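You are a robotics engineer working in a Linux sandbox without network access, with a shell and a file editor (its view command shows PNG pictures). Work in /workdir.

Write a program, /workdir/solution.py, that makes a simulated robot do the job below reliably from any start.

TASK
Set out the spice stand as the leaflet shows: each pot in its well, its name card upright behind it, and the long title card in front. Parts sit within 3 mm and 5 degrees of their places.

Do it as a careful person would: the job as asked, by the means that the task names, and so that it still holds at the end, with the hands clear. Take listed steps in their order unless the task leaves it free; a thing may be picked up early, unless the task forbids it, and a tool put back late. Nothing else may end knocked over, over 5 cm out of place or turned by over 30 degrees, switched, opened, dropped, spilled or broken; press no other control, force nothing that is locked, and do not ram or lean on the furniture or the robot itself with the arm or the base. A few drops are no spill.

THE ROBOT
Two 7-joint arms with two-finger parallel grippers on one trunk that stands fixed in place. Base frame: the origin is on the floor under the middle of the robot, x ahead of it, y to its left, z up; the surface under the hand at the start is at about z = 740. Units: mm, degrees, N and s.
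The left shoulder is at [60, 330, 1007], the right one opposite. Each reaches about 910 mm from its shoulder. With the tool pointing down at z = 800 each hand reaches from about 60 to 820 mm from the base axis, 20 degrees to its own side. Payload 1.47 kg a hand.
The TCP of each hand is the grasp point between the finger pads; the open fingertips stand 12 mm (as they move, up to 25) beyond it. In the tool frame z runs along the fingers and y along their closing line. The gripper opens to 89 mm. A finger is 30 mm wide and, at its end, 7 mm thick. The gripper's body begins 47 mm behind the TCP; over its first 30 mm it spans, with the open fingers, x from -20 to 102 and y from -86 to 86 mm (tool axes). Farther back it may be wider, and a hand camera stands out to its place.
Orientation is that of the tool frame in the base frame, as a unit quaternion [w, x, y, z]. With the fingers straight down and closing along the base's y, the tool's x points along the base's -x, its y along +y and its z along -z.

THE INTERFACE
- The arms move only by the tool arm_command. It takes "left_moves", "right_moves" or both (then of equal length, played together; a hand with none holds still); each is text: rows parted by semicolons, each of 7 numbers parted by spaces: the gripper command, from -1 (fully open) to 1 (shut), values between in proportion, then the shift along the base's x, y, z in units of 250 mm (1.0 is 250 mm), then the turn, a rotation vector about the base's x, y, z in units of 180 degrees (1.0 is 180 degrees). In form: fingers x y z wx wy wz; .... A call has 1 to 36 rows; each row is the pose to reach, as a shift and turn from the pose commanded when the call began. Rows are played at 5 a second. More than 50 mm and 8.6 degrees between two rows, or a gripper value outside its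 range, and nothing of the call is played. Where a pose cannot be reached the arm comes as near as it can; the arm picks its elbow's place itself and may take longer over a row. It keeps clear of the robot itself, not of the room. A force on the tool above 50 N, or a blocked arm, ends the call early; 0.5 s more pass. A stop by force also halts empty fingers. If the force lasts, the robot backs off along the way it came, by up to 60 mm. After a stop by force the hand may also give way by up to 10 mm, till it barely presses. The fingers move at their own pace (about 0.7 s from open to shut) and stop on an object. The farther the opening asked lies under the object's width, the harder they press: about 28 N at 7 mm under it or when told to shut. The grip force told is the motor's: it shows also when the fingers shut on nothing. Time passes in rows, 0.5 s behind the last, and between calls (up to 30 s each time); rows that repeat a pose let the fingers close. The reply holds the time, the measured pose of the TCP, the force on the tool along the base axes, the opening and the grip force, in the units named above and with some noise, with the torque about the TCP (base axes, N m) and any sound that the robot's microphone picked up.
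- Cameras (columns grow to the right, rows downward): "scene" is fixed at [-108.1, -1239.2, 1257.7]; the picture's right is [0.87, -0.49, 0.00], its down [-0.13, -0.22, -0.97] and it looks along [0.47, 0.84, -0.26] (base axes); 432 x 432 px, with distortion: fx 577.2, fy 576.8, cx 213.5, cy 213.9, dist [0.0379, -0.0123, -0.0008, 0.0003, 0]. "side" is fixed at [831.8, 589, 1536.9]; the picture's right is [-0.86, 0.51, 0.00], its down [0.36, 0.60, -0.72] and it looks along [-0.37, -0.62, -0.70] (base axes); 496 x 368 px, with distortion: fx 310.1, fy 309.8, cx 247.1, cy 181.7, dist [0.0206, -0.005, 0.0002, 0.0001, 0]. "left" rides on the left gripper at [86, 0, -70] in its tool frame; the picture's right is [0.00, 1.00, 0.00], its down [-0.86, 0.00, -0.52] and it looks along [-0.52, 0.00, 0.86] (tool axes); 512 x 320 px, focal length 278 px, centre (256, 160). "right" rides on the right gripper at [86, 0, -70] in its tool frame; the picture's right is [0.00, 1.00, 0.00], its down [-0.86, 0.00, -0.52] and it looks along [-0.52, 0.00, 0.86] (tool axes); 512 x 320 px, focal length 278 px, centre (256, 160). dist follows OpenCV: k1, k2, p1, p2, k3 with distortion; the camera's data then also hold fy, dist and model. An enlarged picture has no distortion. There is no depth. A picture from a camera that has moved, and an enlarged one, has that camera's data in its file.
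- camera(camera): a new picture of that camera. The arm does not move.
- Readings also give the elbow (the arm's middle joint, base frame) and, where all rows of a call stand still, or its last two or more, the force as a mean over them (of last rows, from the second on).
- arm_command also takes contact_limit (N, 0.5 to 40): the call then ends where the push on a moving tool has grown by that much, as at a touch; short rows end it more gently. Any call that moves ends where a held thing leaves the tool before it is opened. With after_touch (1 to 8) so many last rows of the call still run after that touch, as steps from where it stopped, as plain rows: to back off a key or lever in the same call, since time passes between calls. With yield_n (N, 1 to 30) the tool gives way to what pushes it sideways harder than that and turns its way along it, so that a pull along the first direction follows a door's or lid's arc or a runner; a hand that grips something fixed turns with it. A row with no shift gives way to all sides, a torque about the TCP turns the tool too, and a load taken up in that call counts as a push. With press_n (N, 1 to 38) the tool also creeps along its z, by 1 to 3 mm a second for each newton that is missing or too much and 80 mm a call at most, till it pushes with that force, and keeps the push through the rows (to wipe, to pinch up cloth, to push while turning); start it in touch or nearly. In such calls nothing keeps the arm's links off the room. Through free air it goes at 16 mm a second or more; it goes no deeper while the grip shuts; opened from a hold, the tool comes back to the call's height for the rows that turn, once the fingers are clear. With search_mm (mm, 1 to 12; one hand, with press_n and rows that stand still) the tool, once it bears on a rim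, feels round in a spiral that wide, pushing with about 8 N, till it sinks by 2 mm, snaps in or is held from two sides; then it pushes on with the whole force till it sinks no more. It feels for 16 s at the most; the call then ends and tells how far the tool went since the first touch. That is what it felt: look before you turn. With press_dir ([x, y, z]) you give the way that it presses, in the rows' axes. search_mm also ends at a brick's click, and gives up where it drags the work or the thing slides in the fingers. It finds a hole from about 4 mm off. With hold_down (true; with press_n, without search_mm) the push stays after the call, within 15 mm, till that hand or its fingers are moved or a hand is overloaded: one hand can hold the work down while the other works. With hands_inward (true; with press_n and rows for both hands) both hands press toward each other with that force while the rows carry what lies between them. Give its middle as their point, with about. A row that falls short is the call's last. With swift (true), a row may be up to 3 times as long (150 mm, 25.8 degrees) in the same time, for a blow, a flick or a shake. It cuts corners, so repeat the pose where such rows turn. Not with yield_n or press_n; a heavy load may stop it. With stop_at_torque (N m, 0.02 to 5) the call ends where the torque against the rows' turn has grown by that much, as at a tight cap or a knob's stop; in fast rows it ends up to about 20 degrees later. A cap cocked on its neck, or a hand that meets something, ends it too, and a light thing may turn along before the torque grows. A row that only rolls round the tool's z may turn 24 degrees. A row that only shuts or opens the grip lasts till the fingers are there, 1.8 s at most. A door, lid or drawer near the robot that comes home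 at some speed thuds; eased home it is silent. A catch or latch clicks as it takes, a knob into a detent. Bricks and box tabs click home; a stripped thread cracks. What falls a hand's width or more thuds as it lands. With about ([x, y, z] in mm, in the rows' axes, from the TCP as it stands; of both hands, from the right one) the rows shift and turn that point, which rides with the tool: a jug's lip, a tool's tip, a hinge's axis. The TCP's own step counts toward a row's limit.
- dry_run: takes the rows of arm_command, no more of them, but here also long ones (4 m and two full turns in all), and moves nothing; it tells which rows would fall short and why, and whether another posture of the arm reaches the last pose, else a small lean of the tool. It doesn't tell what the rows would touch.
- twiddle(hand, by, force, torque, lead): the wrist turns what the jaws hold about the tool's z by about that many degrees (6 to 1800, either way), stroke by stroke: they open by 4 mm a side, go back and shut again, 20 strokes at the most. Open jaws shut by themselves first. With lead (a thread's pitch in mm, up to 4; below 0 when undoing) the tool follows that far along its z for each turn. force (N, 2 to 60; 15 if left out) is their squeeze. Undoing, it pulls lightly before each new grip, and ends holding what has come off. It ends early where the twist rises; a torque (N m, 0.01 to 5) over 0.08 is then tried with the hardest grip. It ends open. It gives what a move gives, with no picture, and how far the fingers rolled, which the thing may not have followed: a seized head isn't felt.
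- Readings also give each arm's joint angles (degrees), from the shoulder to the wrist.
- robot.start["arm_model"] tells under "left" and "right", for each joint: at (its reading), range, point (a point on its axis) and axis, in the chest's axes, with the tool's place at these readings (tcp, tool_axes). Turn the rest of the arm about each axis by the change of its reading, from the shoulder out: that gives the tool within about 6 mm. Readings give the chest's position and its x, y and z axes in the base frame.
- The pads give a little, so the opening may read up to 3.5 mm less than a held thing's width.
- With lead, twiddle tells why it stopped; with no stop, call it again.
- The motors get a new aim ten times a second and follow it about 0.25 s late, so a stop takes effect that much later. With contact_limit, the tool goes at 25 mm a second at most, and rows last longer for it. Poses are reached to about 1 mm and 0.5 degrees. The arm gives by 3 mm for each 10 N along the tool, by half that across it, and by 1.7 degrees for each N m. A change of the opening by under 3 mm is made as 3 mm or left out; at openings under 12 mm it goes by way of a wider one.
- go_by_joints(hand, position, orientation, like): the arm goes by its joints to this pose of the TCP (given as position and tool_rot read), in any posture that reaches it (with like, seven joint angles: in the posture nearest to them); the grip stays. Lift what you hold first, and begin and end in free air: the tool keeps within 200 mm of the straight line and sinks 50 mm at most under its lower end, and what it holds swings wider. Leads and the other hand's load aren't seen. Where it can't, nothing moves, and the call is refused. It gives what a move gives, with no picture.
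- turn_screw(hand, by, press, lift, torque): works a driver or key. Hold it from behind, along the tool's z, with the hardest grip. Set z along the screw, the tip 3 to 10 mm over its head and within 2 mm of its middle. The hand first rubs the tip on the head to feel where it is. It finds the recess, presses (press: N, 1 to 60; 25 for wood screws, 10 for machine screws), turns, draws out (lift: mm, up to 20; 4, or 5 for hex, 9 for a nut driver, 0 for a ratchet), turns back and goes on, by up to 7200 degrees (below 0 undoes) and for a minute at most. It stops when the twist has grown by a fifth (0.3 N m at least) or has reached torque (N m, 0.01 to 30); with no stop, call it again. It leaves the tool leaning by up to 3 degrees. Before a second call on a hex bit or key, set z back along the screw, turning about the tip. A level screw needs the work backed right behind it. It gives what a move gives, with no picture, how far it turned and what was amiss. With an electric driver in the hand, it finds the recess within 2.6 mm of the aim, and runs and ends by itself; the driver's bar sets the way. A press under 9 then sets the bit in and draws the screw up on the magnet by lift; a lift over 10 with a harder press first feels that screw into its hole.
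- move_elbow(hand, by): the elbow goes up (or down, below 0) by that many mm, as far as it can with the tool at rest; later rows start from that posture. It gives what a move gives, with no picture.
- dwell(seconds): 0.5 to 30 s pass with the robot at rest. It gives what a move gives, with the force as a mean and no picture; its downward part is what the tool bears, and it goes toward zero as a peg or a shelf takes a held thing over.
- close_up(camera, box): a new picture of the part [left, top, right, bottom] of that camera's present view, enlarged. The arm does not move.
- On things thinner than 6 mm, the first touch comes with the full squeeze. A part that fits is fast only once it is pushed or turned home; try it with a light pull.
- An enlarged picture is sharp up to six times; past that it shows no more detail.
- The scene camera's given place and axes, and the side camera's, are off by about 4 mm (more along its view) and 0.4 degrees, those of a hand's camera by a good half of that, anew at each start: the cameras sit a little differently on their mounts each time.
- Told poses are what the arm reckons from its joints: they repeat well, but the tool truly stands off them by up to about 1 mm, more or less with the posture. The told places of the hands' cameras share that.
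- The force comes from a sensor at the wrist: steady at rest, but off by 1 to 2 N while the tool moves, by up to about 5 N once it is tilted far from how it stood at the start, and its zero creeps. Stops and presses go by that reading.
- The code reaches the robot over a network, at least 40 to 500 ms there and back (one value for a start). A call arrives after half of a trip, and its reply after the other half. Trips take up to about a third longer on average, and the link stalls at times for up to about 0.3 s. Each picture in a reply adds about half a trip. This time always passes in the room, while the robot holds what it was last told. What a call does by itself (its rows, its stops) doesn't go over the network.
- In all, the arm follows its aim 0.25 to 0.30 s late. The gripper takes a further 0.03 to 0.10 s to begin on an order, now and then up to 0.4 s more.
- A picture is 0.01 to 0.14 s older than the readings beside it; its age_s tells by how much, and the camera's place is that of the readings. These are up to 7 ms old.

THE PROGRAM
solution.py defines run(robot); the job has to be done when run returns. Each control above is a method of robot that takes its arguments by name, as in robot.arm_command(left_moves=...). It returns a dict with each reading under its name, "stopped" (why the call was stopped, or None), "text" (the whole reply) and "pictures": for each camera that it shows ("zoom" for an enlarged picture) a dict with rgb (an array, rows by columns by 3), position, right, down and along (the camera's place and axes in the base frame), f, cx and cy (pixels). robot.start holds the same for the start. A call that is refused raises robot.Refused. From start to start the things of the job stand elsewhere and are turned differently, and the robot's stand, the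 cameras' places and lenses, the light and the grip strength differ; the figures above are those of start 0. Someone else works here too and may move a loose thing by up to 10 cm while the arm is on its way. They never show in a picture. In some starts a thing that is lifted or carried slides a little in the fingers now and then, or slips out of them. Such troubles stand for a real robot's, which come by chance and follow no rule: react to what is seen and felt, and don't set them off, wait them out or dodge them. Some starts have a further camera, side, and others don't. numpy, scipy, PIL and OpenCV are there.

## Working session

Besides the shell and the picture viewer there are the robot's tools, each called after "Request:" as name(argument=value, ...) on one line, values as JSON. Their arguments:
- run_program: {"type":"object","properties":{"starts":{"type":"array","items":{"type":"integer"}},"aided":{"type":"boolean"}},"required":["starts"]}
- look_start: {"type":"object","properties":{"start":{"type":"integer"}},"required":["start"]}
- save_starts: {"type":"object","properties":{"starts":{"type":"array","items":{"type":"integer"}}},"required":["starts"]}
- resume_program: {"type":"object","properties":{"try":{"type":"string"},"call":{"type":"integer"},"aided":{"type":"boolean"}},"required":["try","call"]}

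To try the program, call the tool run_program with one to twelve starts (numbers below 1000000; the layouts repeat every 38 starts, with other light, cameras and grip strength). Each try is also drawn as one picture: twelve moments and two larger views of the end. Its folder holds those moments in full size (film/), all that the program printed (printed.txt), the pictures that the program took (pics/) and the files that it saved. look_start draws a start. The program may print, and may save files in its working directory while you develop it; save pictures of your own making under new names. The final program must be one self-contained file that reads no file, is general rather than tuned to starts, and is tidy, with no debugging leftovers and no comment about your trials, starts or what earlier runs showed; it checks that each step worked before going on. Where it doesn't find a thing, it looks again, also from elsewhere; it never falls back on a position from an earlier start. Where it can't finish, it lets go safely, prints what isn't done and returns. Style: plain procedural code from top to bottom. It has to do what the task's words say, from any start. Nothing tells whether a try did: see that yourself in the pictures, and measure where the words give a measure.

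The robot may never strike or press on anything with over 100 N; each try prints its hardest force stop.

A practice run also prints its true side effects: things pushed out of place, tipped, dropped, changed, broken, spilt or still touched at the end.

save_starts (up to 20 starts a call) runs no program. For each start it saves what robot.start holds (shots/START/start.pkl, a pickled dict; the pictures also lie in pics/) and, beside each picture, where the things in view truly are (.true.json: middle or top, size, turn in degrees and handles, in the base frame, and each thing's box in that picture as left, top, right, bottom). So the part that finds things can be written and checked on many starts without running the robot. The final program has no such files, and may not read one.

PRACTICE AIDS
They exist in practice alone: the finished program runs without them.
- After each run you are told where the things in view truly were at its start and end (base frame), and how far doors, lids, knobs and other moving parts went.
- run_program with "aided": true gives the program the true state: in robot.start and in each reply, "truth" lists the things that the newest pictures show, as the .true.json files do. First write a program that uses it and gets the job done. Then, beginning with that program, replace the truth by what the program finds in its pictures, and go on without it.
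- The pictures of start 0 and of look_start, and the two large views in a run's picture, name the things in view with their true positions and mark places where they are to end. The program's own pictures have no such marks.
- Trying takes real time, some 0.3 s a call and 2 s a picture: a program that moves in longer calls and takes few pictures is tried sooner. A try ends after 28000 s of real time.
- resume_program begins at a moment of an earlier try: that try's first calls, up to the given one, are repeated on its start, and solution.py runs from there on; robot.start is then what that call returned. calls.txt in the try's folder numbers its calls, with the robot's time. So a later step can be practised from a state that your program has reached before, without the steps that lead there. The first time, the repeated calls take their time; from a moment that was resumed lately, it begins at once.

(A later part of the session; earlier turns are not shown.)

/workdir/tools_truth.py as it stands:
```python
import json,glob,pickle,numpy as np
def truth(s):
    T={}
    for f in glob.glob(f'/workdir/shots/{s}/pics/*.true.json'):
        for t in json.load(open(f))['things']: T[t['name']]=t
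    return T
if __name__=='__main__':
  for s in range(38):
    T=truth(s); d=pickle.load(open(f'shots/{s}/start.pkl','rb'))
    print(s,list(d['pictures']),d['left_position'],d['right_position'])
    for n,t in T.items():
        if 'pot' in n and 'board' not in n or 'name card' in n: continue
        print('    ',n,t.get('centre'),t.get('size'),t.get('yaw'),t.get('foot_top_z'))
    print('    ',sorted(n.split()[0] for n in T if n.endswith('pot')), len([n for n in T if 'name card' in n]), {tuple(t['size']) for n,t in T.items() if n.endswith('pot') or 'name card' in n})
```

View /workdir/v/a.png

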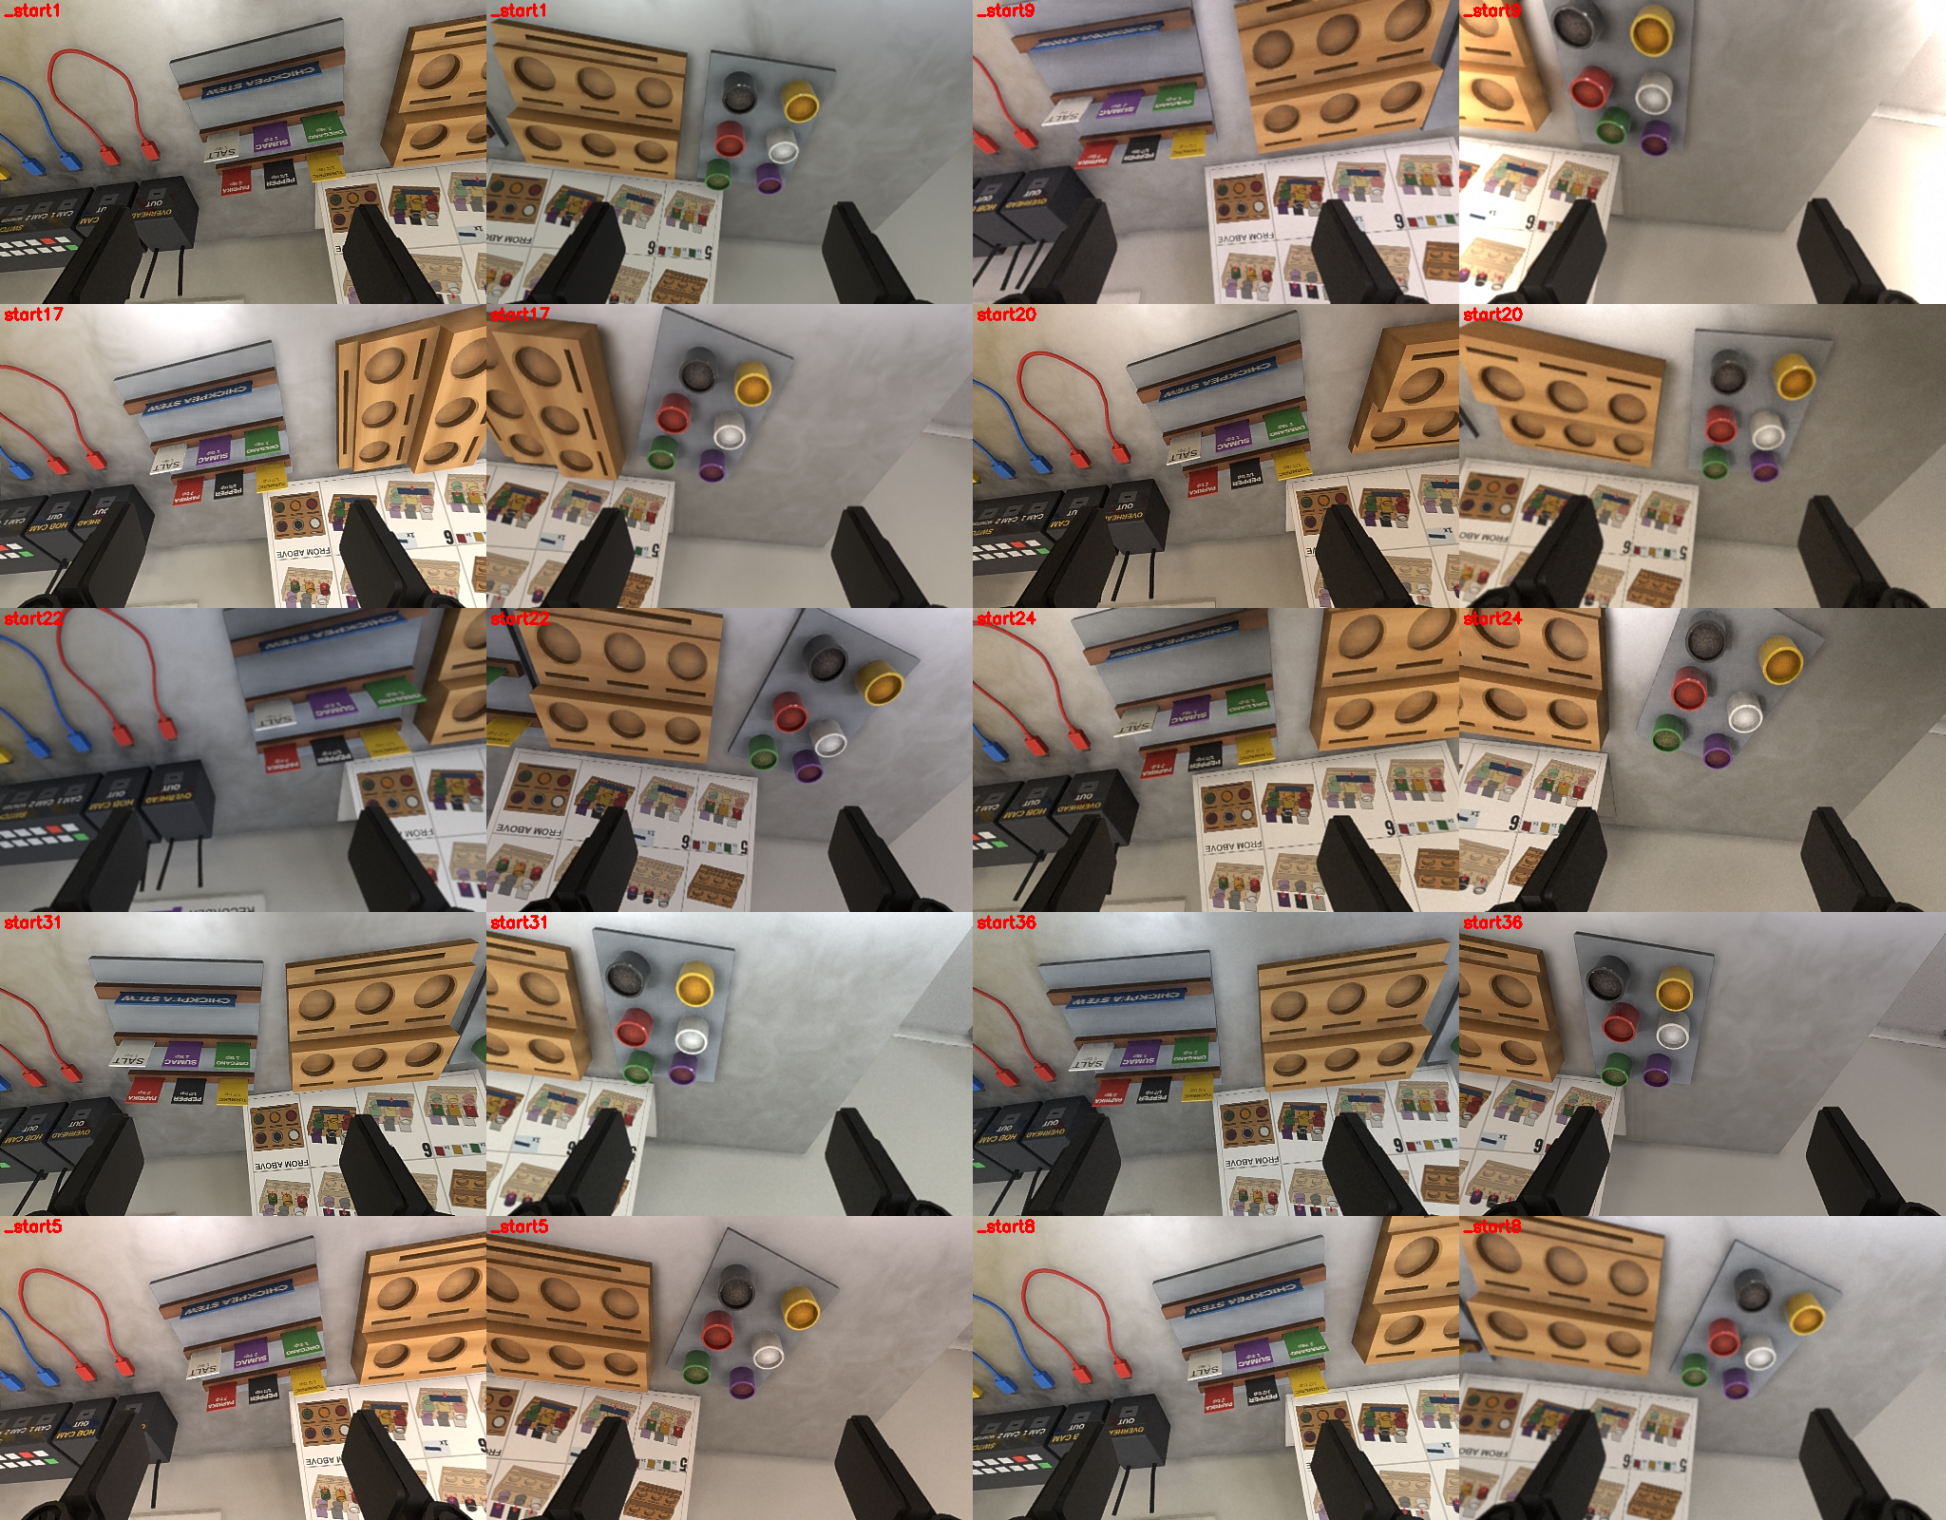

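```bash
cd /workdir && ls && cat lib0.py lib1.py kin.py
```

```text
dims.py
efit.py
kin.py
lib0.py
lib1.py
mont.py
pics
prog.py
rect.py
runs
shots
solution.py
start0
tools_truth.py
v
import numpy as np, cv2, pickle, time
from scipy.spatial.transform import Rotation as Rot
DOWN=np.array([[-1.,0,0],[0,1,0],[0,0,-1]])
S={}
def note(r):
    S['r']=r
    return r
def pose(h):
    q=S['r'][h+'_tool_rot']
    return np.array(S['r'][h+'_position'],float),Rot.from_quat([q[1],q[2],q[3],q[0]]).as_matrix()
def Rz(a): return Rot.from_euler('z',a,degrees=True).as_matrix()
def Ry(a): return Rot.from_euler('y',a,degrees=True).as_matrix()
def Rx(a): return Rot.from_euler('x',a,degrees=True).as_matrix()
def rows(h,p,R,g,step=40,astep=8):
    p0,R0=pose(h)
    d=np.array(p,float)-p0; w=Rot.from_matrix(R@R0.T).as_rotvec(degrees=True)
    n=int(max(1,np.ceil(np.linalg.norm(d)/step),np.ceil(np.linalg.norm(w)/astep)))
    return ';'.join(' '.join('%.5f'%v for v in [g,*(d*k/n/250),*(w*k/n/180)]) for k in range(1,n+1))
def move(robot,h,p,R,g=-1,step=40,astep=8,**kw):
    t=time.time()
    r=note(robot.arm_command(**{h+'_moves':rows(h,p,R,g,step,astep)},**kw))
    print('move',h,np.round(p,1),'->',r[h+'_position'],r['stopped'],r[h+'_wrist_force'],r[h+'_width'],r['clock'],list(r['pictures']),round(time.time()-t,1))
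    return r
def save(name,pic):
    d={k:pic[k] for k in pic}
    pickle.dump(d,open(name+'.pkl','wb'))
    cv2.imwrite(name+'.png',np.array(pic['rgb'])[:,:,::-1])
def project(pic,P):
    d=np.array(P,float)-pic['position']
    z=d@np.array(pic['along'])
    return np.stack([pic['cx']+pic['f']*(d@np.array(pic['right']))/z,pic['cy']+pic['f']*(d@np.array(pic['down']))/z],-1)
AIM={}
def wrist(h,p,R):
    sh=np.array([60,330 if h=='left' else -330,1007.]); z=R[:,2]
    d=np.array(p)-247*z-sh; u=d-(d@z)*z
    return np.degrees(np.arctan2(u@R[:,1],-u@R[:,0]))*-1%360, np.degrees(np.arctan2(d[1],d[0]))
def path(h,p,R,step=40,astep=8):
    p0,R0=AIM[h]; p=np.array(p,float)
    ax=np.cross(R0[:,2],R[:,2]); s=np.linalg.norm(ax); sw=ax/max(s,1e-9)*np.arctan2(s,R0[:,2]@R[:,2])
    M=(Rot.from_rotvec(sw).as_matrix()@R0).T@R; tw=np.degrees(np.arctan2(M[1,0],M[0,0]))
    j7=S['r'][h+'_joint angles'][6]; phi0=180+j7 if h=='left' else 180-j7
    phi1,az1=wrist(h,p,R); az0=wrist(h,p0,R0)[1]
    want=-(phi1-phi0+az1-az0); tw+=360*round((want-tw)/360)
    n=int(max(1,np.ceil(np.linalg.norm(p-p0)/step),np.ceil((abs(tw)+np.degrees(np.linalg.norm(sw)))/astep)))
    return [(p0+(p-p0)*k/n,Rot.from_rotvec(sw*k/n).as_matrix()@R0@Rz(tw*k/n)) for k in range(1,n+1)]
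def go(robot,h,p,R,w=88.8,step=40,still=0,**kw):
    P=path(h,p,R,step); P+=[P[-1]]*still
    while P:
        part,P=P[:20],P[20:]; p0,R0=AIM[h]
        t=';'.join(' '.join('%.6f'%v for v in [np.clip(1-2*w/88.8,-1,1),*((a-p0)/250),*(Rot.from_matrix(b@R0.T).as_rotvec()/np.pi)]) for a,b in part)
        r=note(robot.arm_command(**{h+'_moves':t},**kw)); AIM[h]=part[-1]
        e=pose(h)[0]-AIM[h][0]; ea=Rot.from_matrix(pose(h)[1]@AIM[h][1].T).as_rotvec(degrees=True)
        if r['stopped'] or np.linalg.norm(e)>5 or np.linalg.norm(ea)>3:
            print('SHORT',r['stopped'],r['text'][-300:]); AIM[h]=pose(h)
    print(h,np.round(p),'err',e.round(1),ea.round(2),'j7',r[h+'_joint angles'][6],'phi',round(wrist(h,p,R)[0]),r[h+'_wrist_force'])
    return r
def snap(robot,h,name,box=None):
    pic=robot.close_up(camera=h,box=box)['pictures']['zoom'] if box else robot.camera(camera=h)['pictures'][h]
    pic['tool']=pose(h); pic['hand']=h; pic['width']=S['r'][h+'_width']; save(name,pic); return pic
def zoom(robot,h,name,pic,P,w):
    u=project(pic,P); hh=w*5/8
    x=np.clip(u[0]-w/2,0,512-w); y=np.clip(u[1]-hh/2,0,320-hh)
    return snap(robot,h,name,[int(x),int(y),int(x)+w,int(y)+int(hh)])
def begin(robot):
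    note(robot.start)
    for h in('left','right'): AIM[h]=pose(h)
from lib0 import *
from tools_truth import truth
SH={'left':np.array([60,330,1007.]),'right':np.array([60,-330,1007.])}
def slack(h,p,z):
    d=np.array(p)-247*z-SH[h]; al=d@z; pe=np.linalg.norm(d-al*z)-76
    return 648.8-np.hypot(al,pe)
def best_card(h,p,yaw,out=0):
    Q=Rz(yaw); b=(-1e9,0)
    for a in range(-50,51,5):
      for o in {out,-out}:
        z=Q@Rx(o)@Ry(a)@[0,0,-1.]
        s=slack(h,p,z)
        if s>8 : 
            if b[0]<8 or abs(a)<abs(b[1]): b=(s,a)
        elif s>b[0]: b=(s,a)
    return b
def best_pot(h,p):
    d=np.array(p)-SH[h]; d[2]=0; d/=np.linalg.norm(d)
    for a in range(0,60,2):
        z=d*np.sin(np.radians(a))+[0,0,-np.cos(np.radians(a))]
        if slack(h,p,z)>8: return a
    return 99
if __name__=='__main__':
  N=['salt','pepper','sumac','paprika','turmeric','oregano']
  for s in range(38):
    T=truth(s); c=np.array(T['spice stand']['centre']); c[2]=0; yaw=T['spice stand']['yaw']; Q=Rz(yaw)
    W=[c+Q@[x,y,z] for y,z in [(40,824),(-46,798)] for x in (-74,0,74)]
    SL=[c+Q@[x,y,z] for y,z in [(80,865),(-6,840)] for x in (-74,0,74)]+[c+Q@[0,-88,810]]
    f=lambda b:('%d'%abs(b[1]) if b[0]>8 else 'X%d'%b[0])
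    print(s,'potpick',max(best_pot('left',np.array(T[n+' pot']['centre'])+[0,0,22]) for n in N),'potplace',max(best_pot('left',w) for w in W),
      '| cardpick',' '.join(f(best_card('right',np.array(T[n+' name card']['centre'])+[0,0,40],T[n+' name card']['yaw'])) for n in ['turmeric','pepper','paprika','oregano']),
      '| placeR',' '.join(f(best_card('right',p,yaw)) for p in SL),'| placeL',' '.join(f(best_card('left',p,yaw)) for p in SL[:3]))
```

```bash
cd /workdir && cat efit.py dims.py tools_truth.py mont.py prog.py; nproc; python3 -c "import cv2,scipy,numpy;print(cv2.__version__,scipy.__version__,numpy.__version__)"
```

```text
from lib0 import *
from scipy.ndimage import map_coordinates
def load(f): return pickle.load(open(f+'.pkl','rb'))
def prep(pic,blur=0.8):
    v=dict(pic); im=np.asarray(pic['rgb'],np.float32)
    v['img']=cv2.GaussianBlur(np.log(im+25),(0,0),blur)
    A=np.array([pic['right'],pic['down'],pic['along']]).T
    U,_,Vt=np.linalg.svd(A); v['A']=U@Vt; v['p']=np.array(pic['position'],float)
    return v
def cam(v,m):
    return v['p']+v['A']@m[:3], v['A']@Rot.from_rotvec(np.radians(m[3:])).as_matrix()
def proj(v,m,P):
    p,A=cam(v,m); q=(P-p)@A
    return q[...,:2]/q[...,2:]*v['f']+[v['cx'],v['cy']]
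def seg(a,b,step=3.,trim=1.,n=None):
    a=np.array(a,float);b=np.array(b,float);L=np.linalg.norm(b-a);t=(b-a)/L
    s=np.linspace(trim,L-trim,n) if n>1 else np.array([L/2])
    return np.hstack([a+s[:,None]*t,np.tile(t,(len(s),1))])
def circ(c,r,n):
    a=np.arange(n)*2*np.pi/n
    return np.c_[c[0]+r*np.cos(a),c[1]+r*np.sin(a),0*a+c[2],-np.sin(a),np.cos(a),0*a]
def hidden(P,eye,boxes):
    h=np.zeros(len(P),bool)
    for R,c,half in boxes:
        o=(P-c)@R; d=(eye-c)@R-o; d[np.abs(d)<1e-9]=1e-9
        a=(-half-o)/d; b=(half-o)/d
        h|=np.maximum(np.minimum(a,b).max(1),0)<np.minimum(np.maximum(a,b).min(1),1)
    return h
def fingers(tool,w):
    p,R=tool; out=[]
    for s in(-1,1):
        out.append((R,p+R@[0,s*(w/2+8),-10],np.array([19,12,39.])))
        out.append((R,p+R@[0,s*(w/2+16),-45],np.array([21,26,32.])))
    return out
def search(v,u,n,rad):
    s=np.arange(-rad-1,rad+1.01,0.5); t=np.c_[-n[:,1],n[:,0]]
    pr=0
    for k in(-1.5,0,1.5):
        q=(u[:,None]+s[None,:,None]*n[:,None]+k*t[:,None]-0.5).astype(np.float32)
        pr=pr+cv2.remap(v['img'],q[...,0],q[...,1],cv2.INTER_LINEAR,borderMode=cv2.BORDER_REPLICATE)/3
    g=np.linalg.norm(pr[:,2:]-pr[:,:-2],axis=2); s=s[1:-1]
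    pk=(g[:,1:-1]>=g[:,:-2])&(g[:,1:-1]>g[:,2:])
    sc=np.where(pk,np.minimum(g[:,1:-1],0.15)*np.exp(-0.5*(s[1:-1]/(0.7*rad))**2),0)
    i=sc.argmax(1)+1; r=np.arange(len(u))
    a,b,c=g[r,i-1],g[r,i],g[r,i+1]
    off=s[i]+0.5*0.5*(a-c)/np.minimum(a-2*b+c,-1e-9)
    st=np.where(sc.max(1)>0,b,0)
    return np.where(st>0,off,0),st
def draw(v,u,col=(0,255,0),im=None,sc=2):
    if im is None: im=cv2.resize(np.ascontiguousarray(v['rgb'][:,:,::-1]),None,fx=sc,fy=sc,interpolation=cv2.INTER_CUBIC)
    for x,y in u: cv2.circle(im,(int((x*sc-0.5)*16),int((y*sc-0.5)*16)),16,col,-1,cv2.LINE_AA,4)
    return im
from efit import *; from mont import mont
import glob
D=dict(hw=111,y0=-96,y1=-76,y2=10,y3=96,z0=760,z1=770,z2=796,px=74,wy1=-46,wy2=40,ro=25,ri=23,dz=2,sy0=-87,sy1=-6,sy2=80,sw=3,sl=26,tl=76)
K=list(D)
def model(d):
    E=[];lab=[]
    def add(e,l): E.append(e); lab.extend([l]*len(e))
    hw=d['hw']
    for i,(ya,yb,z) in enumerate([(d['y0'],d['y1'],d['z0']),(d['y1'],d['y2'],d['z1']),(d['y2'],d['y3'],d['z2'])]):
        add(seg([-hw,ya,z],[hw,ya,z],n=50),'front%d'%i)
        for s in(-1,1): add(seg([s*hw,ya,z],[s*hw,yb,z],n=24 if i else 6),'side%d'%i)
    add(seg([-hw,d['y3'],d['z2']],[hw,d['y3'],d['z2']],n=50),'back')
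    def slot(x,y,z,l,n):
        for s in(-1,1):
            add(seg([x-l,y+s*d['sw'],z],[x+l,y+s*d['sw'],z],n=n),'slotlong')
            add(seg([x+s*l,y-d['sw'],z],[x+s*l,y+d['sw'],z],n=4,trim=1.2),'slotend')
    slot(0,d['sy0'],d['z0'],d['tl'],36)
    for x in(-d['px'],0,d['px']):
        for wy,sy,z in[(d['wy1'],d['sy1'],d['z1']),(d['wy2'],d['sy2'],d['z2'])]:
            slot(x,sy,z,d['sl'],14); add(circ([x,wy,z],d['ro'],40),'ro'); add(circ([x,wy,z-d['dz']],d['ri'],40),'ri')
    return np.vstack(E),np.array(lab)
V=[prep(load(f[:-4])) for f in sorted(glob.glob('runs/006_start0/[a-f][0-3].pkl'))]
x=np.r_[627,5,-86,np.zeros(12),[D[k] for k in K],np.zeros(18)]
x0=x.copy(); sig=np.r_[5,5,2,[3,3,3,.3,.3,.3]*2,[5]*len(K),[0.5]*18]
sig[3+12+K.index('z2')]=0.01; sig[3+12+K.index('y3')]=0.01
def world(x):
    E,lab=model(dict(zip(K,x[15:15+len(K)]))); Q=Rz(x[2])
    return E[:,:3]@Q.T+[x[0],x[1],0],E[:,3:]@Q.T,lab
def mm(x,i):
    m=(x[3:9] if V[i]['hand']=='left' else x[9:15]).copy(); m[:3]+=x[15+len(K)+3*(i//4):][:3]; return m
for it,rad in enumerate([14,12,10,8,6,5,4,3,3,2.5,2.5,2.5]):
    P,T,lab=world(x); d=dict(zip(K,x[15:]));Q=Rz(x[2])
    bx=[(Q,np.array([x[0],x[1],0])+Q@[0,(ya+yb)/2,(z+740)/2],np.array([d['hw'],(yb-ya)/2,(z-740)/2])-0.3) for ya,yb,z in[(d['y1'],d['y2'],d['z1']-2.5),(d['y2'],d['y3'],d['z2']-2.5)]]
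    obs=[]
    for i,v in enumerate(V):
        m=mm(x,i);u=proj(v,m,P);t=proj(v,m,P+T*0.1)-u;t/=np.linalg.norm(t,axis=1)[:,None];n=np.c_[t[:,1],-t[:,0]]
        ok=(u>5).all(1)&(u<[507,315]).all(1)&~hidden(P,cam(v,m)[0],bx+fingers(v['tool'],88.7))
        if rad>5: ok&=(lab!='ro')
        ix=np.where(ok)[0]; off,st=search(v,u[ix],n[ix],rad); g=st>0.02
        obs.append((ix[g],n[ix][g],(u[ix]+off[:,None]*n[ix])[g],np.minimum(st[g]/0.1,1)))
    def res(x):
        P=world(x)[0]
        return np.concatenate([((proj(v,mm(x,i),P[o[0]])-o[2])*o[1]).sum(1) for i,(v,o) in enumerate(zip(V,obs))])
    w0=np.concatenate([o[3] for o in obs])
    r=res(x);J=np.stack([(res(x+1e-3*e)-r)/1e-3 for e in np.eye(len(x))],1)
    dx=np.zeros(len(x))
    for k in range(8):
        w=w0/(1+((r+J@dx)/(rad/5))**2)
        dx=-np.linalg.solve(J.T@(J*w[:,None])+np.diag(1/sig**2),J.T@(w*r)+(x-x0)/sig**2)
    x=x+dx; print(rad,len(r),np.median(np.abs(res(x))).round(3))
np.set_printoptions(suppress=True,precision=2,linewidth=160)
print(x[:3],x[3:9],x[9:15],x[15+len(K):].reshape(-1,3));print({k:round(float(a),2) for k,a in zip(K,x[15:])})
r=res(x);L=np.concatenate([lab[o[0]] for o in obs])
for l in np.unique(L): print(l,(L==l).sum(),np.median(np.abs(r[L==l])).round(2),np.median(w0[L==l]).round(2))
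P=world(x)[0]
mont([draw(V[i],proj(V[i],mm(x,i),P[obs[i][0]])) for i in(0,6,8,23)],2,'v/a.png',0.9)
import json,glob,pickle,numpy as np
def truth(s):
    T={}
    for f in glob.glob(f'/workdir/shots/{s}/pics/*.true.json'):
        for t in json.load(open(f))['things']: T[t['name']]=t
    return T
if __name__=='__main__':
  for s in range(38):
    T=truth(s); d=pickle.load(open(f'shots/{s}/start.pkl','rb'))
    print(s,list(d['pictures']),d['left_position'],d['right_position'])
    for n,t in T.items():
        if 'pot' in n and 'board' not in n or 'name card' in n: continue
        print('    ',n,t.get('centre'),t.get('size'),t.get('yaw'),t.get('foot_top_z'))
    print('    ',sorted(n.split()[0] for n in T if n.endswith('pot')), len([n for n in T if 'name card' in n]), {tuple(t['size']) for n,t in T.items() if n.endswith('pot') or 'name card' in n})
import sys,cv2,numpy as np
def mont(files,cols,out,scale=1,labels=None):
    ims=[cv2.imread(f) if isinstance(f,str) else f for f in files]
    h=max(i.shape[0] for i in ims);w=max(i.shape[1] for i in ims)
    rows=(len(ims)+cols-1)//cols
    M=np.zeros((rows*h,cols*w,3),np.uint8)
    for k,i in enumerate(ims):
        i=i.copy()
        if labels: cv2.putText(i,str(labels[k]),(4,16),0,0.55,(0,0,255),2)
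        M[k//cols*h:k//cols*h+i.shape[0],k%cols*w:k%cols*w+i.shape[1]]=i
    if scale!=1: M=cv2.resize(M,None,fx=scale,fy=scale,interpolation=cv2.INTER_CUBIC if scale>1 else cv2.INTER_AREA)
    cv2.imwrite(out,M)
if __name__=='__main__':
    mont(sys.argv[4:],int(sys.argv[2]),sys.argv[1],float(sys.argv[3]),[f.split('/')[-1] for f in sys.argv[4:]])
def run(robot):
    begin(robot)
    T={t['name']:t for t in robot.start['truth']}
    pickle.dump(T,open('truth.pkl','wb'))
    c=np.array(T['spice stand']['centre'])
    for h,s in(('left',1),('right',-1)):
        go(robot,h,[400,s*380,1020],Rz(s*35)@DOWN,still=3)
        note(robot.dwell(seconds=1))
        snap(robot,h,h+'_f'); snap(robot,h,h+'_f0',[64,190,176,260]); snap(robot,h,h+'_f1',[336,190,448,260])
    for h,s in(('left',1),('right',-1)):
        go(robot,h,[540,s*230,1030],Rz(s*10)@Ry(-12)@DOWN,still=3)
        for k in range(2):
            note(robot.dwell(seconds=1)); print('   ',(pose(h)[0]-AIM[h][0]).round(2))
        snap(robot,h,h+'_s');
        snap(robot,h,h+'_s0',[0,20,288,200]); snap(robot,h,h+'_s1',[224,20,512,200])
        for k,(p,R) in enumerate([([c[0]-110,c[1],920],DOWN),([min(c[0],600),c[1]-40,900],Rz(90)@DOWN),([min(c[0],600),c[1]+40,900],Rz(270)@DOWN)][::1]):
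            go(robot,h,p,R,still=3); note(robot.dwell(seconds=1)); pic=snap(robot,h,h+'_c%d'%k)
            zoom(robot,h,h+'_c%dz'%k,pic,c,256)
        go(robot,h,[400,s*380,1020],Rz(s*35)@DOWN)
2
4.12.0 1.16.1 2.3.5
```

View /workdir/start0/pics/000_side.png

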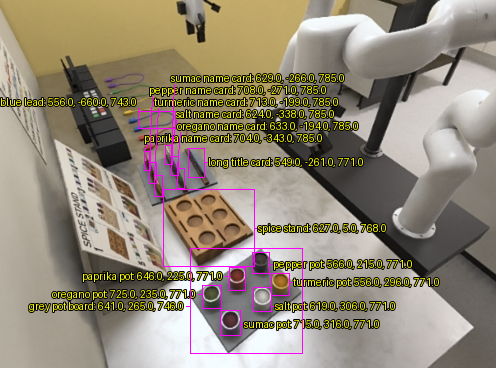

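View /workdir/start0/pics/000_scene.png

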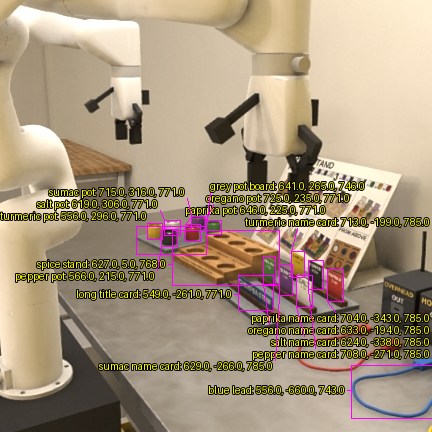

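```bash
cd /workdir && python3 kin.py; python3 - <<'E'
from tools_truth import truth
import numpy as np
for s in range(38):
    T=truth(s)
    g=lambda n:(np.round(T[n]['centre'][:2]).astype(int).tolist(),round(T[n]['yaw'])) if n in T else None
    print(s,'stand',g('spice stand'),'pb',g('grey pot board'),'rack',g('sumac name card'),'leaf',[g(n) for n in T if 'leaf' in n])
E
```

```text
0 potpick 0 potplace 4 | cardpick 0 0 0 0 | placeR 30 15 0 0 0 0 0 | placeL 0 10 25
1 potpick 4 potplace 6 | cardpick 20 10 0 0 | placeR X-36 X-8 45 30 15 0 0 | placeL 25 35 X5
2 potpick 0 potplace 0 | cardpick 0 0 0 0 | placeR X1 35 15 20 0 0 0 | placeL 0 0 0
3 potpick 6 potplace 20 | cardpick 0 0 0 0 | placeR 45 30 15 0 0 0 0 | placeL 20 40 X-5
4 potpick 0 potplace 18 | cardpick 0 0 0 0 | placeR 45 30 15 0 0 0 0 | placeL 30 50 X-14
5 potpick 0 potplace 12 | cardpick 15 0 5 0 | placeR X-20 X2 40 20 5 0 0 | placeL 40 X6 X-8
6 potpick 2 potplace 4 | cardpick 30 15 0 0 | placeR X-17 X1 45 15 0 0 0 | placeL 0 10 25
7 potpick 0 potplace 24 | cardpick 0 0 0 0 | placeR X-19 X-8 X-6 5 0 0 0 | placeL 35 X3 X-24
8 potpick 0 potplace 0 | cardpick 30 X7 X5 0 | placeR X4 35 15 15 0 0 0 | placeL 0 5 20
9 potpick 0 potplace 16 | cardpick 0 0 0 0 | placeR 5 0 0 0 0 0 0 | placeL 10 25 45
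10 potpick 0 potplace 18 | cardpick 10 0 0 0 | placeR 45 25 10 5 0 0 0 | placeL X0 X-10 X-27
11 potpick 0 potplace 12 | cardpick 0 0 0 0 | placeR 0 0 0 0 0 0 0 | placeL 5 25 40
12 potpick 0 potplace 16 | cardpick 0 0 0 0 | placeR 45 25 10 0 0 0 0 | placeL 10 30 50
13 potpick 0 potplace 0 | cardpick 0 0 0 0 | placeR 30 10 0 0 0 0 0 | placeL 0 0 20
14 potpick 6 potplace 20 | cardpick 0 0 0 0 | placeR 25 5 0 0 0 0 0 | placeL 40 X1 X-20
15 potpick 2 potplace 12 | cardpick 0 0 0 0 | placeR 25 10 0 0 0 0 0 | placeL 25 40 X0
16 potpick 0 potplace 0 | cardpick 0 0 0 0 | placeR 35 20 0 5 0 0 0 | placeL 0 0 0
17 potpick 0 potplace 22 | cardpick 10 X7 15 0 | placeR 0 10 25 0 0 15 0 | placeL 0 0 10
18 potpick 0 potplace 0 | cardpick 0 0 0 0 | placeR 25 5 0 0 0 0 0 | placeL 0 10 25
19 potpick 0 potplace 0 | cardpick 0 0 0 0 | placeR 45 25 10 15 0 0 0 | placeL 0 0 0
20 potpick 0 potplace 8 | cardpick 0 0 0 0 | placeR 0 0 10 0 20 35 X-14 | placeL 0 0 0
21 potpick 0 potplace 4 | cardpick 10 0 0 0 | placeR X-29 X-6 50 25 5 0 0 | placeL 0 15 35
22 potpick 0 potplace 0 | cardpick 0 0 0 0 | placeR X-6 40 20 20 0 0 0 | placeL 0 0 5
23 potpick 0 potplace 18 | cardpick 0 0 0 0 | placeR 50 30 15 0 0 0 0 | placeL 30 45 X-11
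24 potpick 0 potplace 2 | cardpick 0 0 0 0 | placeR 25 5 0 0 0 0 0 | placeL 0 5 25
25 potpick 2 potplace 18 | cardpick 0 0 0 0 | placeR X4 35 20 5 0 0 0 | placeL 45 X0 X-19
26 potpick 0 potplace 0 | cardpick 0 0 0 0 | placeR 50 30 10 10 0 0 0 | placeL 0 0 15
27 potpick 0 potplace 2 | cardpick 0 0 0 0 | placeR 30 10 0 0 0 0 0 | placeL 0 15 35
28 potpick 0 potplace 6 | cardpick 0 0 0 0 | placeR X-24 X-4 50 20 5 0 0 | placeL 0 20 35
29 potpick 0 potplace 6 | cardpick 0 0 0 0 | placeR 45 25 10 0 0 0 0 | placeL 0 10 30
30 potpick 0 potplace 14 | cardpick 0 0 0 0 | placeR 40 20 5 5 0 0 0 | placeL X0 X-6 X-20
31 potpick 4 potplace 28 | cardpick 0 0 0 0 | placeR 50 30 15 0 0 0 0 | placeL X-4 X-21 X-45
32 potpick 0 potplace 0 | cardpick 30 15 0 0 | placeR X-17 45 25 30 10 0 0 | placeL 0 0 10
33 potpick 0 potplace 4 | cardpick 30 X6 X5 0 | placeR X-21 X5 35 25 5 0 0 | placeL 10 25 40
34 potpick 0 potplace 0 | cardpick 0 0 0 0 | placeR 25 10 0 0 0 0 0 | placeL 0 0 0
35 potpick 0 potplace 0 | cardpick 0 0 0 0 | placeR 50 30 10 5 0 0 0 | placeL 0 0 10
36 potpick 6 potplace 30 | cardpick 0 0 0 0 | placeR X3 40 25 0 0 0 0 | placeL X-12 X-29 X-53
37 potpick 0 potplace 14 | cardpick 0 0 0 0 | placeR 35 15 0 0 0 0 0 | placeL 50 X1 X-14
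0 stand ([627, 5], -86) pb ([641, 265], -83) rack ([629, -266], -94) leaf []
1 stand ([682, 75], -91) pb None rack ([686, -217], -86) leaf []
2 stand ([615, 116], -89) pb ([619, 359], -78) rack ([616, -131], -95) leaf []
3 stand ([665, -48], -87) pb None rack ([667, -317], -84) leaf []
4 stand ([670, -42], -90) pb None rack ([656, -296], -99) leaf []
5 stand ([685, 27], -91) pb ([672, 273], -107) rack ([687, -247], -84) leaf []
6 stand ([652, 60], -84) pb None rack ([692, -214], -90) leaf []
7 stand ([692, -36], -86) pb None rack ([686, -321], -91) leaf []
8 stand ([641, 73], -92) pb None rack ([686, -201], -85) leaf []
9 stand ([619, -91], -87) pb ([636, 141], -86) rack ([606, -366], -92) leaf []
10 stand ([674, -38], -95) pb None rack ([690, -290], -93) leaf []
11 stand ([596, -98], -93) pb None rack ([605, -348], -93) leaf []
12 stand ([655, -37], -85) pb None rack ([665, -302], -101) leaf []
13 stand ([616, 22], -90) pb None rack ([629, -233], -86) leaf []
14 stand ([653, -77], -94) pb ([687, 168], -93) rack ([662, -339], -87) leaf []
15 stand ([646, -35], -95) pb ([680, 209], -90) rack ([678, -282], -88) leaf []
16 stand ([600, 78], -88) pb None rack ([621, -226], -85) leaf []
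17 stand ([686, -15], 4) pb None rack ([693, -300], -87) leaf []
18 stand ([619, 10], -97) pb ([641, 259], -89) rack ([622, -266], -87) leaf []
19 stand ([609, 111], -94) pb None rack ([633, -174], -93) leaf []
20 stand ([686, 74], 87) pb ([661, 319], -84) rack ([677, -229], -83) leaf []
21 stand ([667, 71], -87) pb None rack ([670, -190], -88) leaf []
22 stand ([626, 109], -88) pb ([632, 366], -102) rack ([636, -137], -87) leaf []
23 stand ([670, -40], -89) pb None rack ([673, -313], -81) leaf []
24 stand ([616, 3], -92) pb ([619, 265], -106) rack ([617, -276], -87) leaf []
25 stand ([677, -25], -92) pb ([679, 199], -90) rack ([682, -299], -83) leaf []
26 stand ([629, 68], -90) pb None rack ([625, -196], -81) leaf []
27 stand ([631, 12], -97) pb None rack ([620, -268], -86) leaf []
28 stand ([666, 56], -86) pb None rack ([657, -199], -93) leaf []
29 stand ([640, 19], -87) pb ([643, 241], -90) rack ([637, -251], -97) leaf []
30 stand ([666, -27], -97) pb None rack ([656, -284], -91) leaf []
31 stand ([685, -76], -92) pb ([681, 159], -89) rack ([673, -342], -101) leaf []
32 stand ([646, 117], -93) pb None rack ([686, -137], -95) leaf []
33 stand ([669, 69], -91) pb ([670, 308], -82) rack ([685, -202], -83) leaf []
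34 stand ([595, 58], -94) pb None rack ([627, -194], -91) leaf []
35 stand ([618, 67], -85) pb None rack ([640, -203], -85) leaf []
36 stand ([692, -81], -92) pb ([689, 164], -89) rack ([671, -366], -96) leaf []
37 stand ([660, -32], -96) pb ([661, 207], -89) rack ([669, -288], -90) leaf []
```

```bash
cd /workdir && ls runs runs/008_start0 runs/010_start17 | head -150 | tr '\n' ' '; python3 mont.py v/a.png 2 1.3 runs/010_start17/right_s.png runs/010_start17/left_s.png runs/010_start17/right_s0.png runs/010_start17/right_s1.png runs/010_start5/right_s.png runs/010_start5/left_s.png
```

```text
runs: 002_start1 004_start0 005_start0 006_start0 007_start0 008_start0 009_start1 009_start9 010_start17 010_start20 010_start22 010_start24 010_start31 010_start36 010_start5 010_start8  runs/008_start0: calls.txt film film.png g0.pkl g0.png g0z.pkl g0z.png long0.pkl long0.png long0z.pkl long0z.png long1.pkl long1.png long1z.pkl long1z.png long2.pkl long2.png long2z.pkl long2z.png long3.pkl long3.png long3z.pkl long3z.png p0.pkl p0.png p0z.pkl p0z.png p1.pkl p1.png p1z.pkl p1z.png pics printed.txt salt0.pkl salt0.png salt0z.pkl salt0z.png salt1.pkl salt1.png salt1z.pkl salt1z.png salt2.pkl salt2.png salt2z.pkl salt2z.png salt3.pkl salt3.png salt3z.pkl salt3z.png solution.py sumac0.pkl sumac0.png sumac0z.pkl sumac0z.png sumac1.pkl sumac1.png sumac1z.pkl sumac1z.png sumac2.pkl sumac2.png sumac2z.pkl sumac2z.png sumac3.pkl sumac3.png sumac3z.pkl sumac3z.png w0.pkl w0.png w0z.pkl w0z.png w14.pkl w14.png w14z.pkl w14z.png w45.pkl w45.png w45z.pkl w45z.png w60.pkl w60.png w60z.pkl w60z.png  runs/010_start17: calls.txt film film.png left_c0.pkl left_c0.png left_c0z.pkl left_c0z.png left_c1.pkl left_c1.png left_c1z.pkl left_c1z.png left_c2.pkl left_c2.png left_c2z.pkl left_c2z.png left_f.pkl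 left_f.png left_f0.pkl left_f0.png left_f1.pkl left_f1.png left_s.pkl left_s.png left_s0.pkl left_s0.png left_s1.pkl left_s1.png pics printed.txt right_c0.pkl right_c0.png right_c0z.pkl right_c0z.png right_c1.pkl right_c1.png right_c1z.pkl right_c1z.png right_c2.pkl right_c2.png right_c2z.pkl right_c2z.png right_f.pkl right_f.png right_f0.pkl right_f0.png right_f1.pkl right_f1.png 
```

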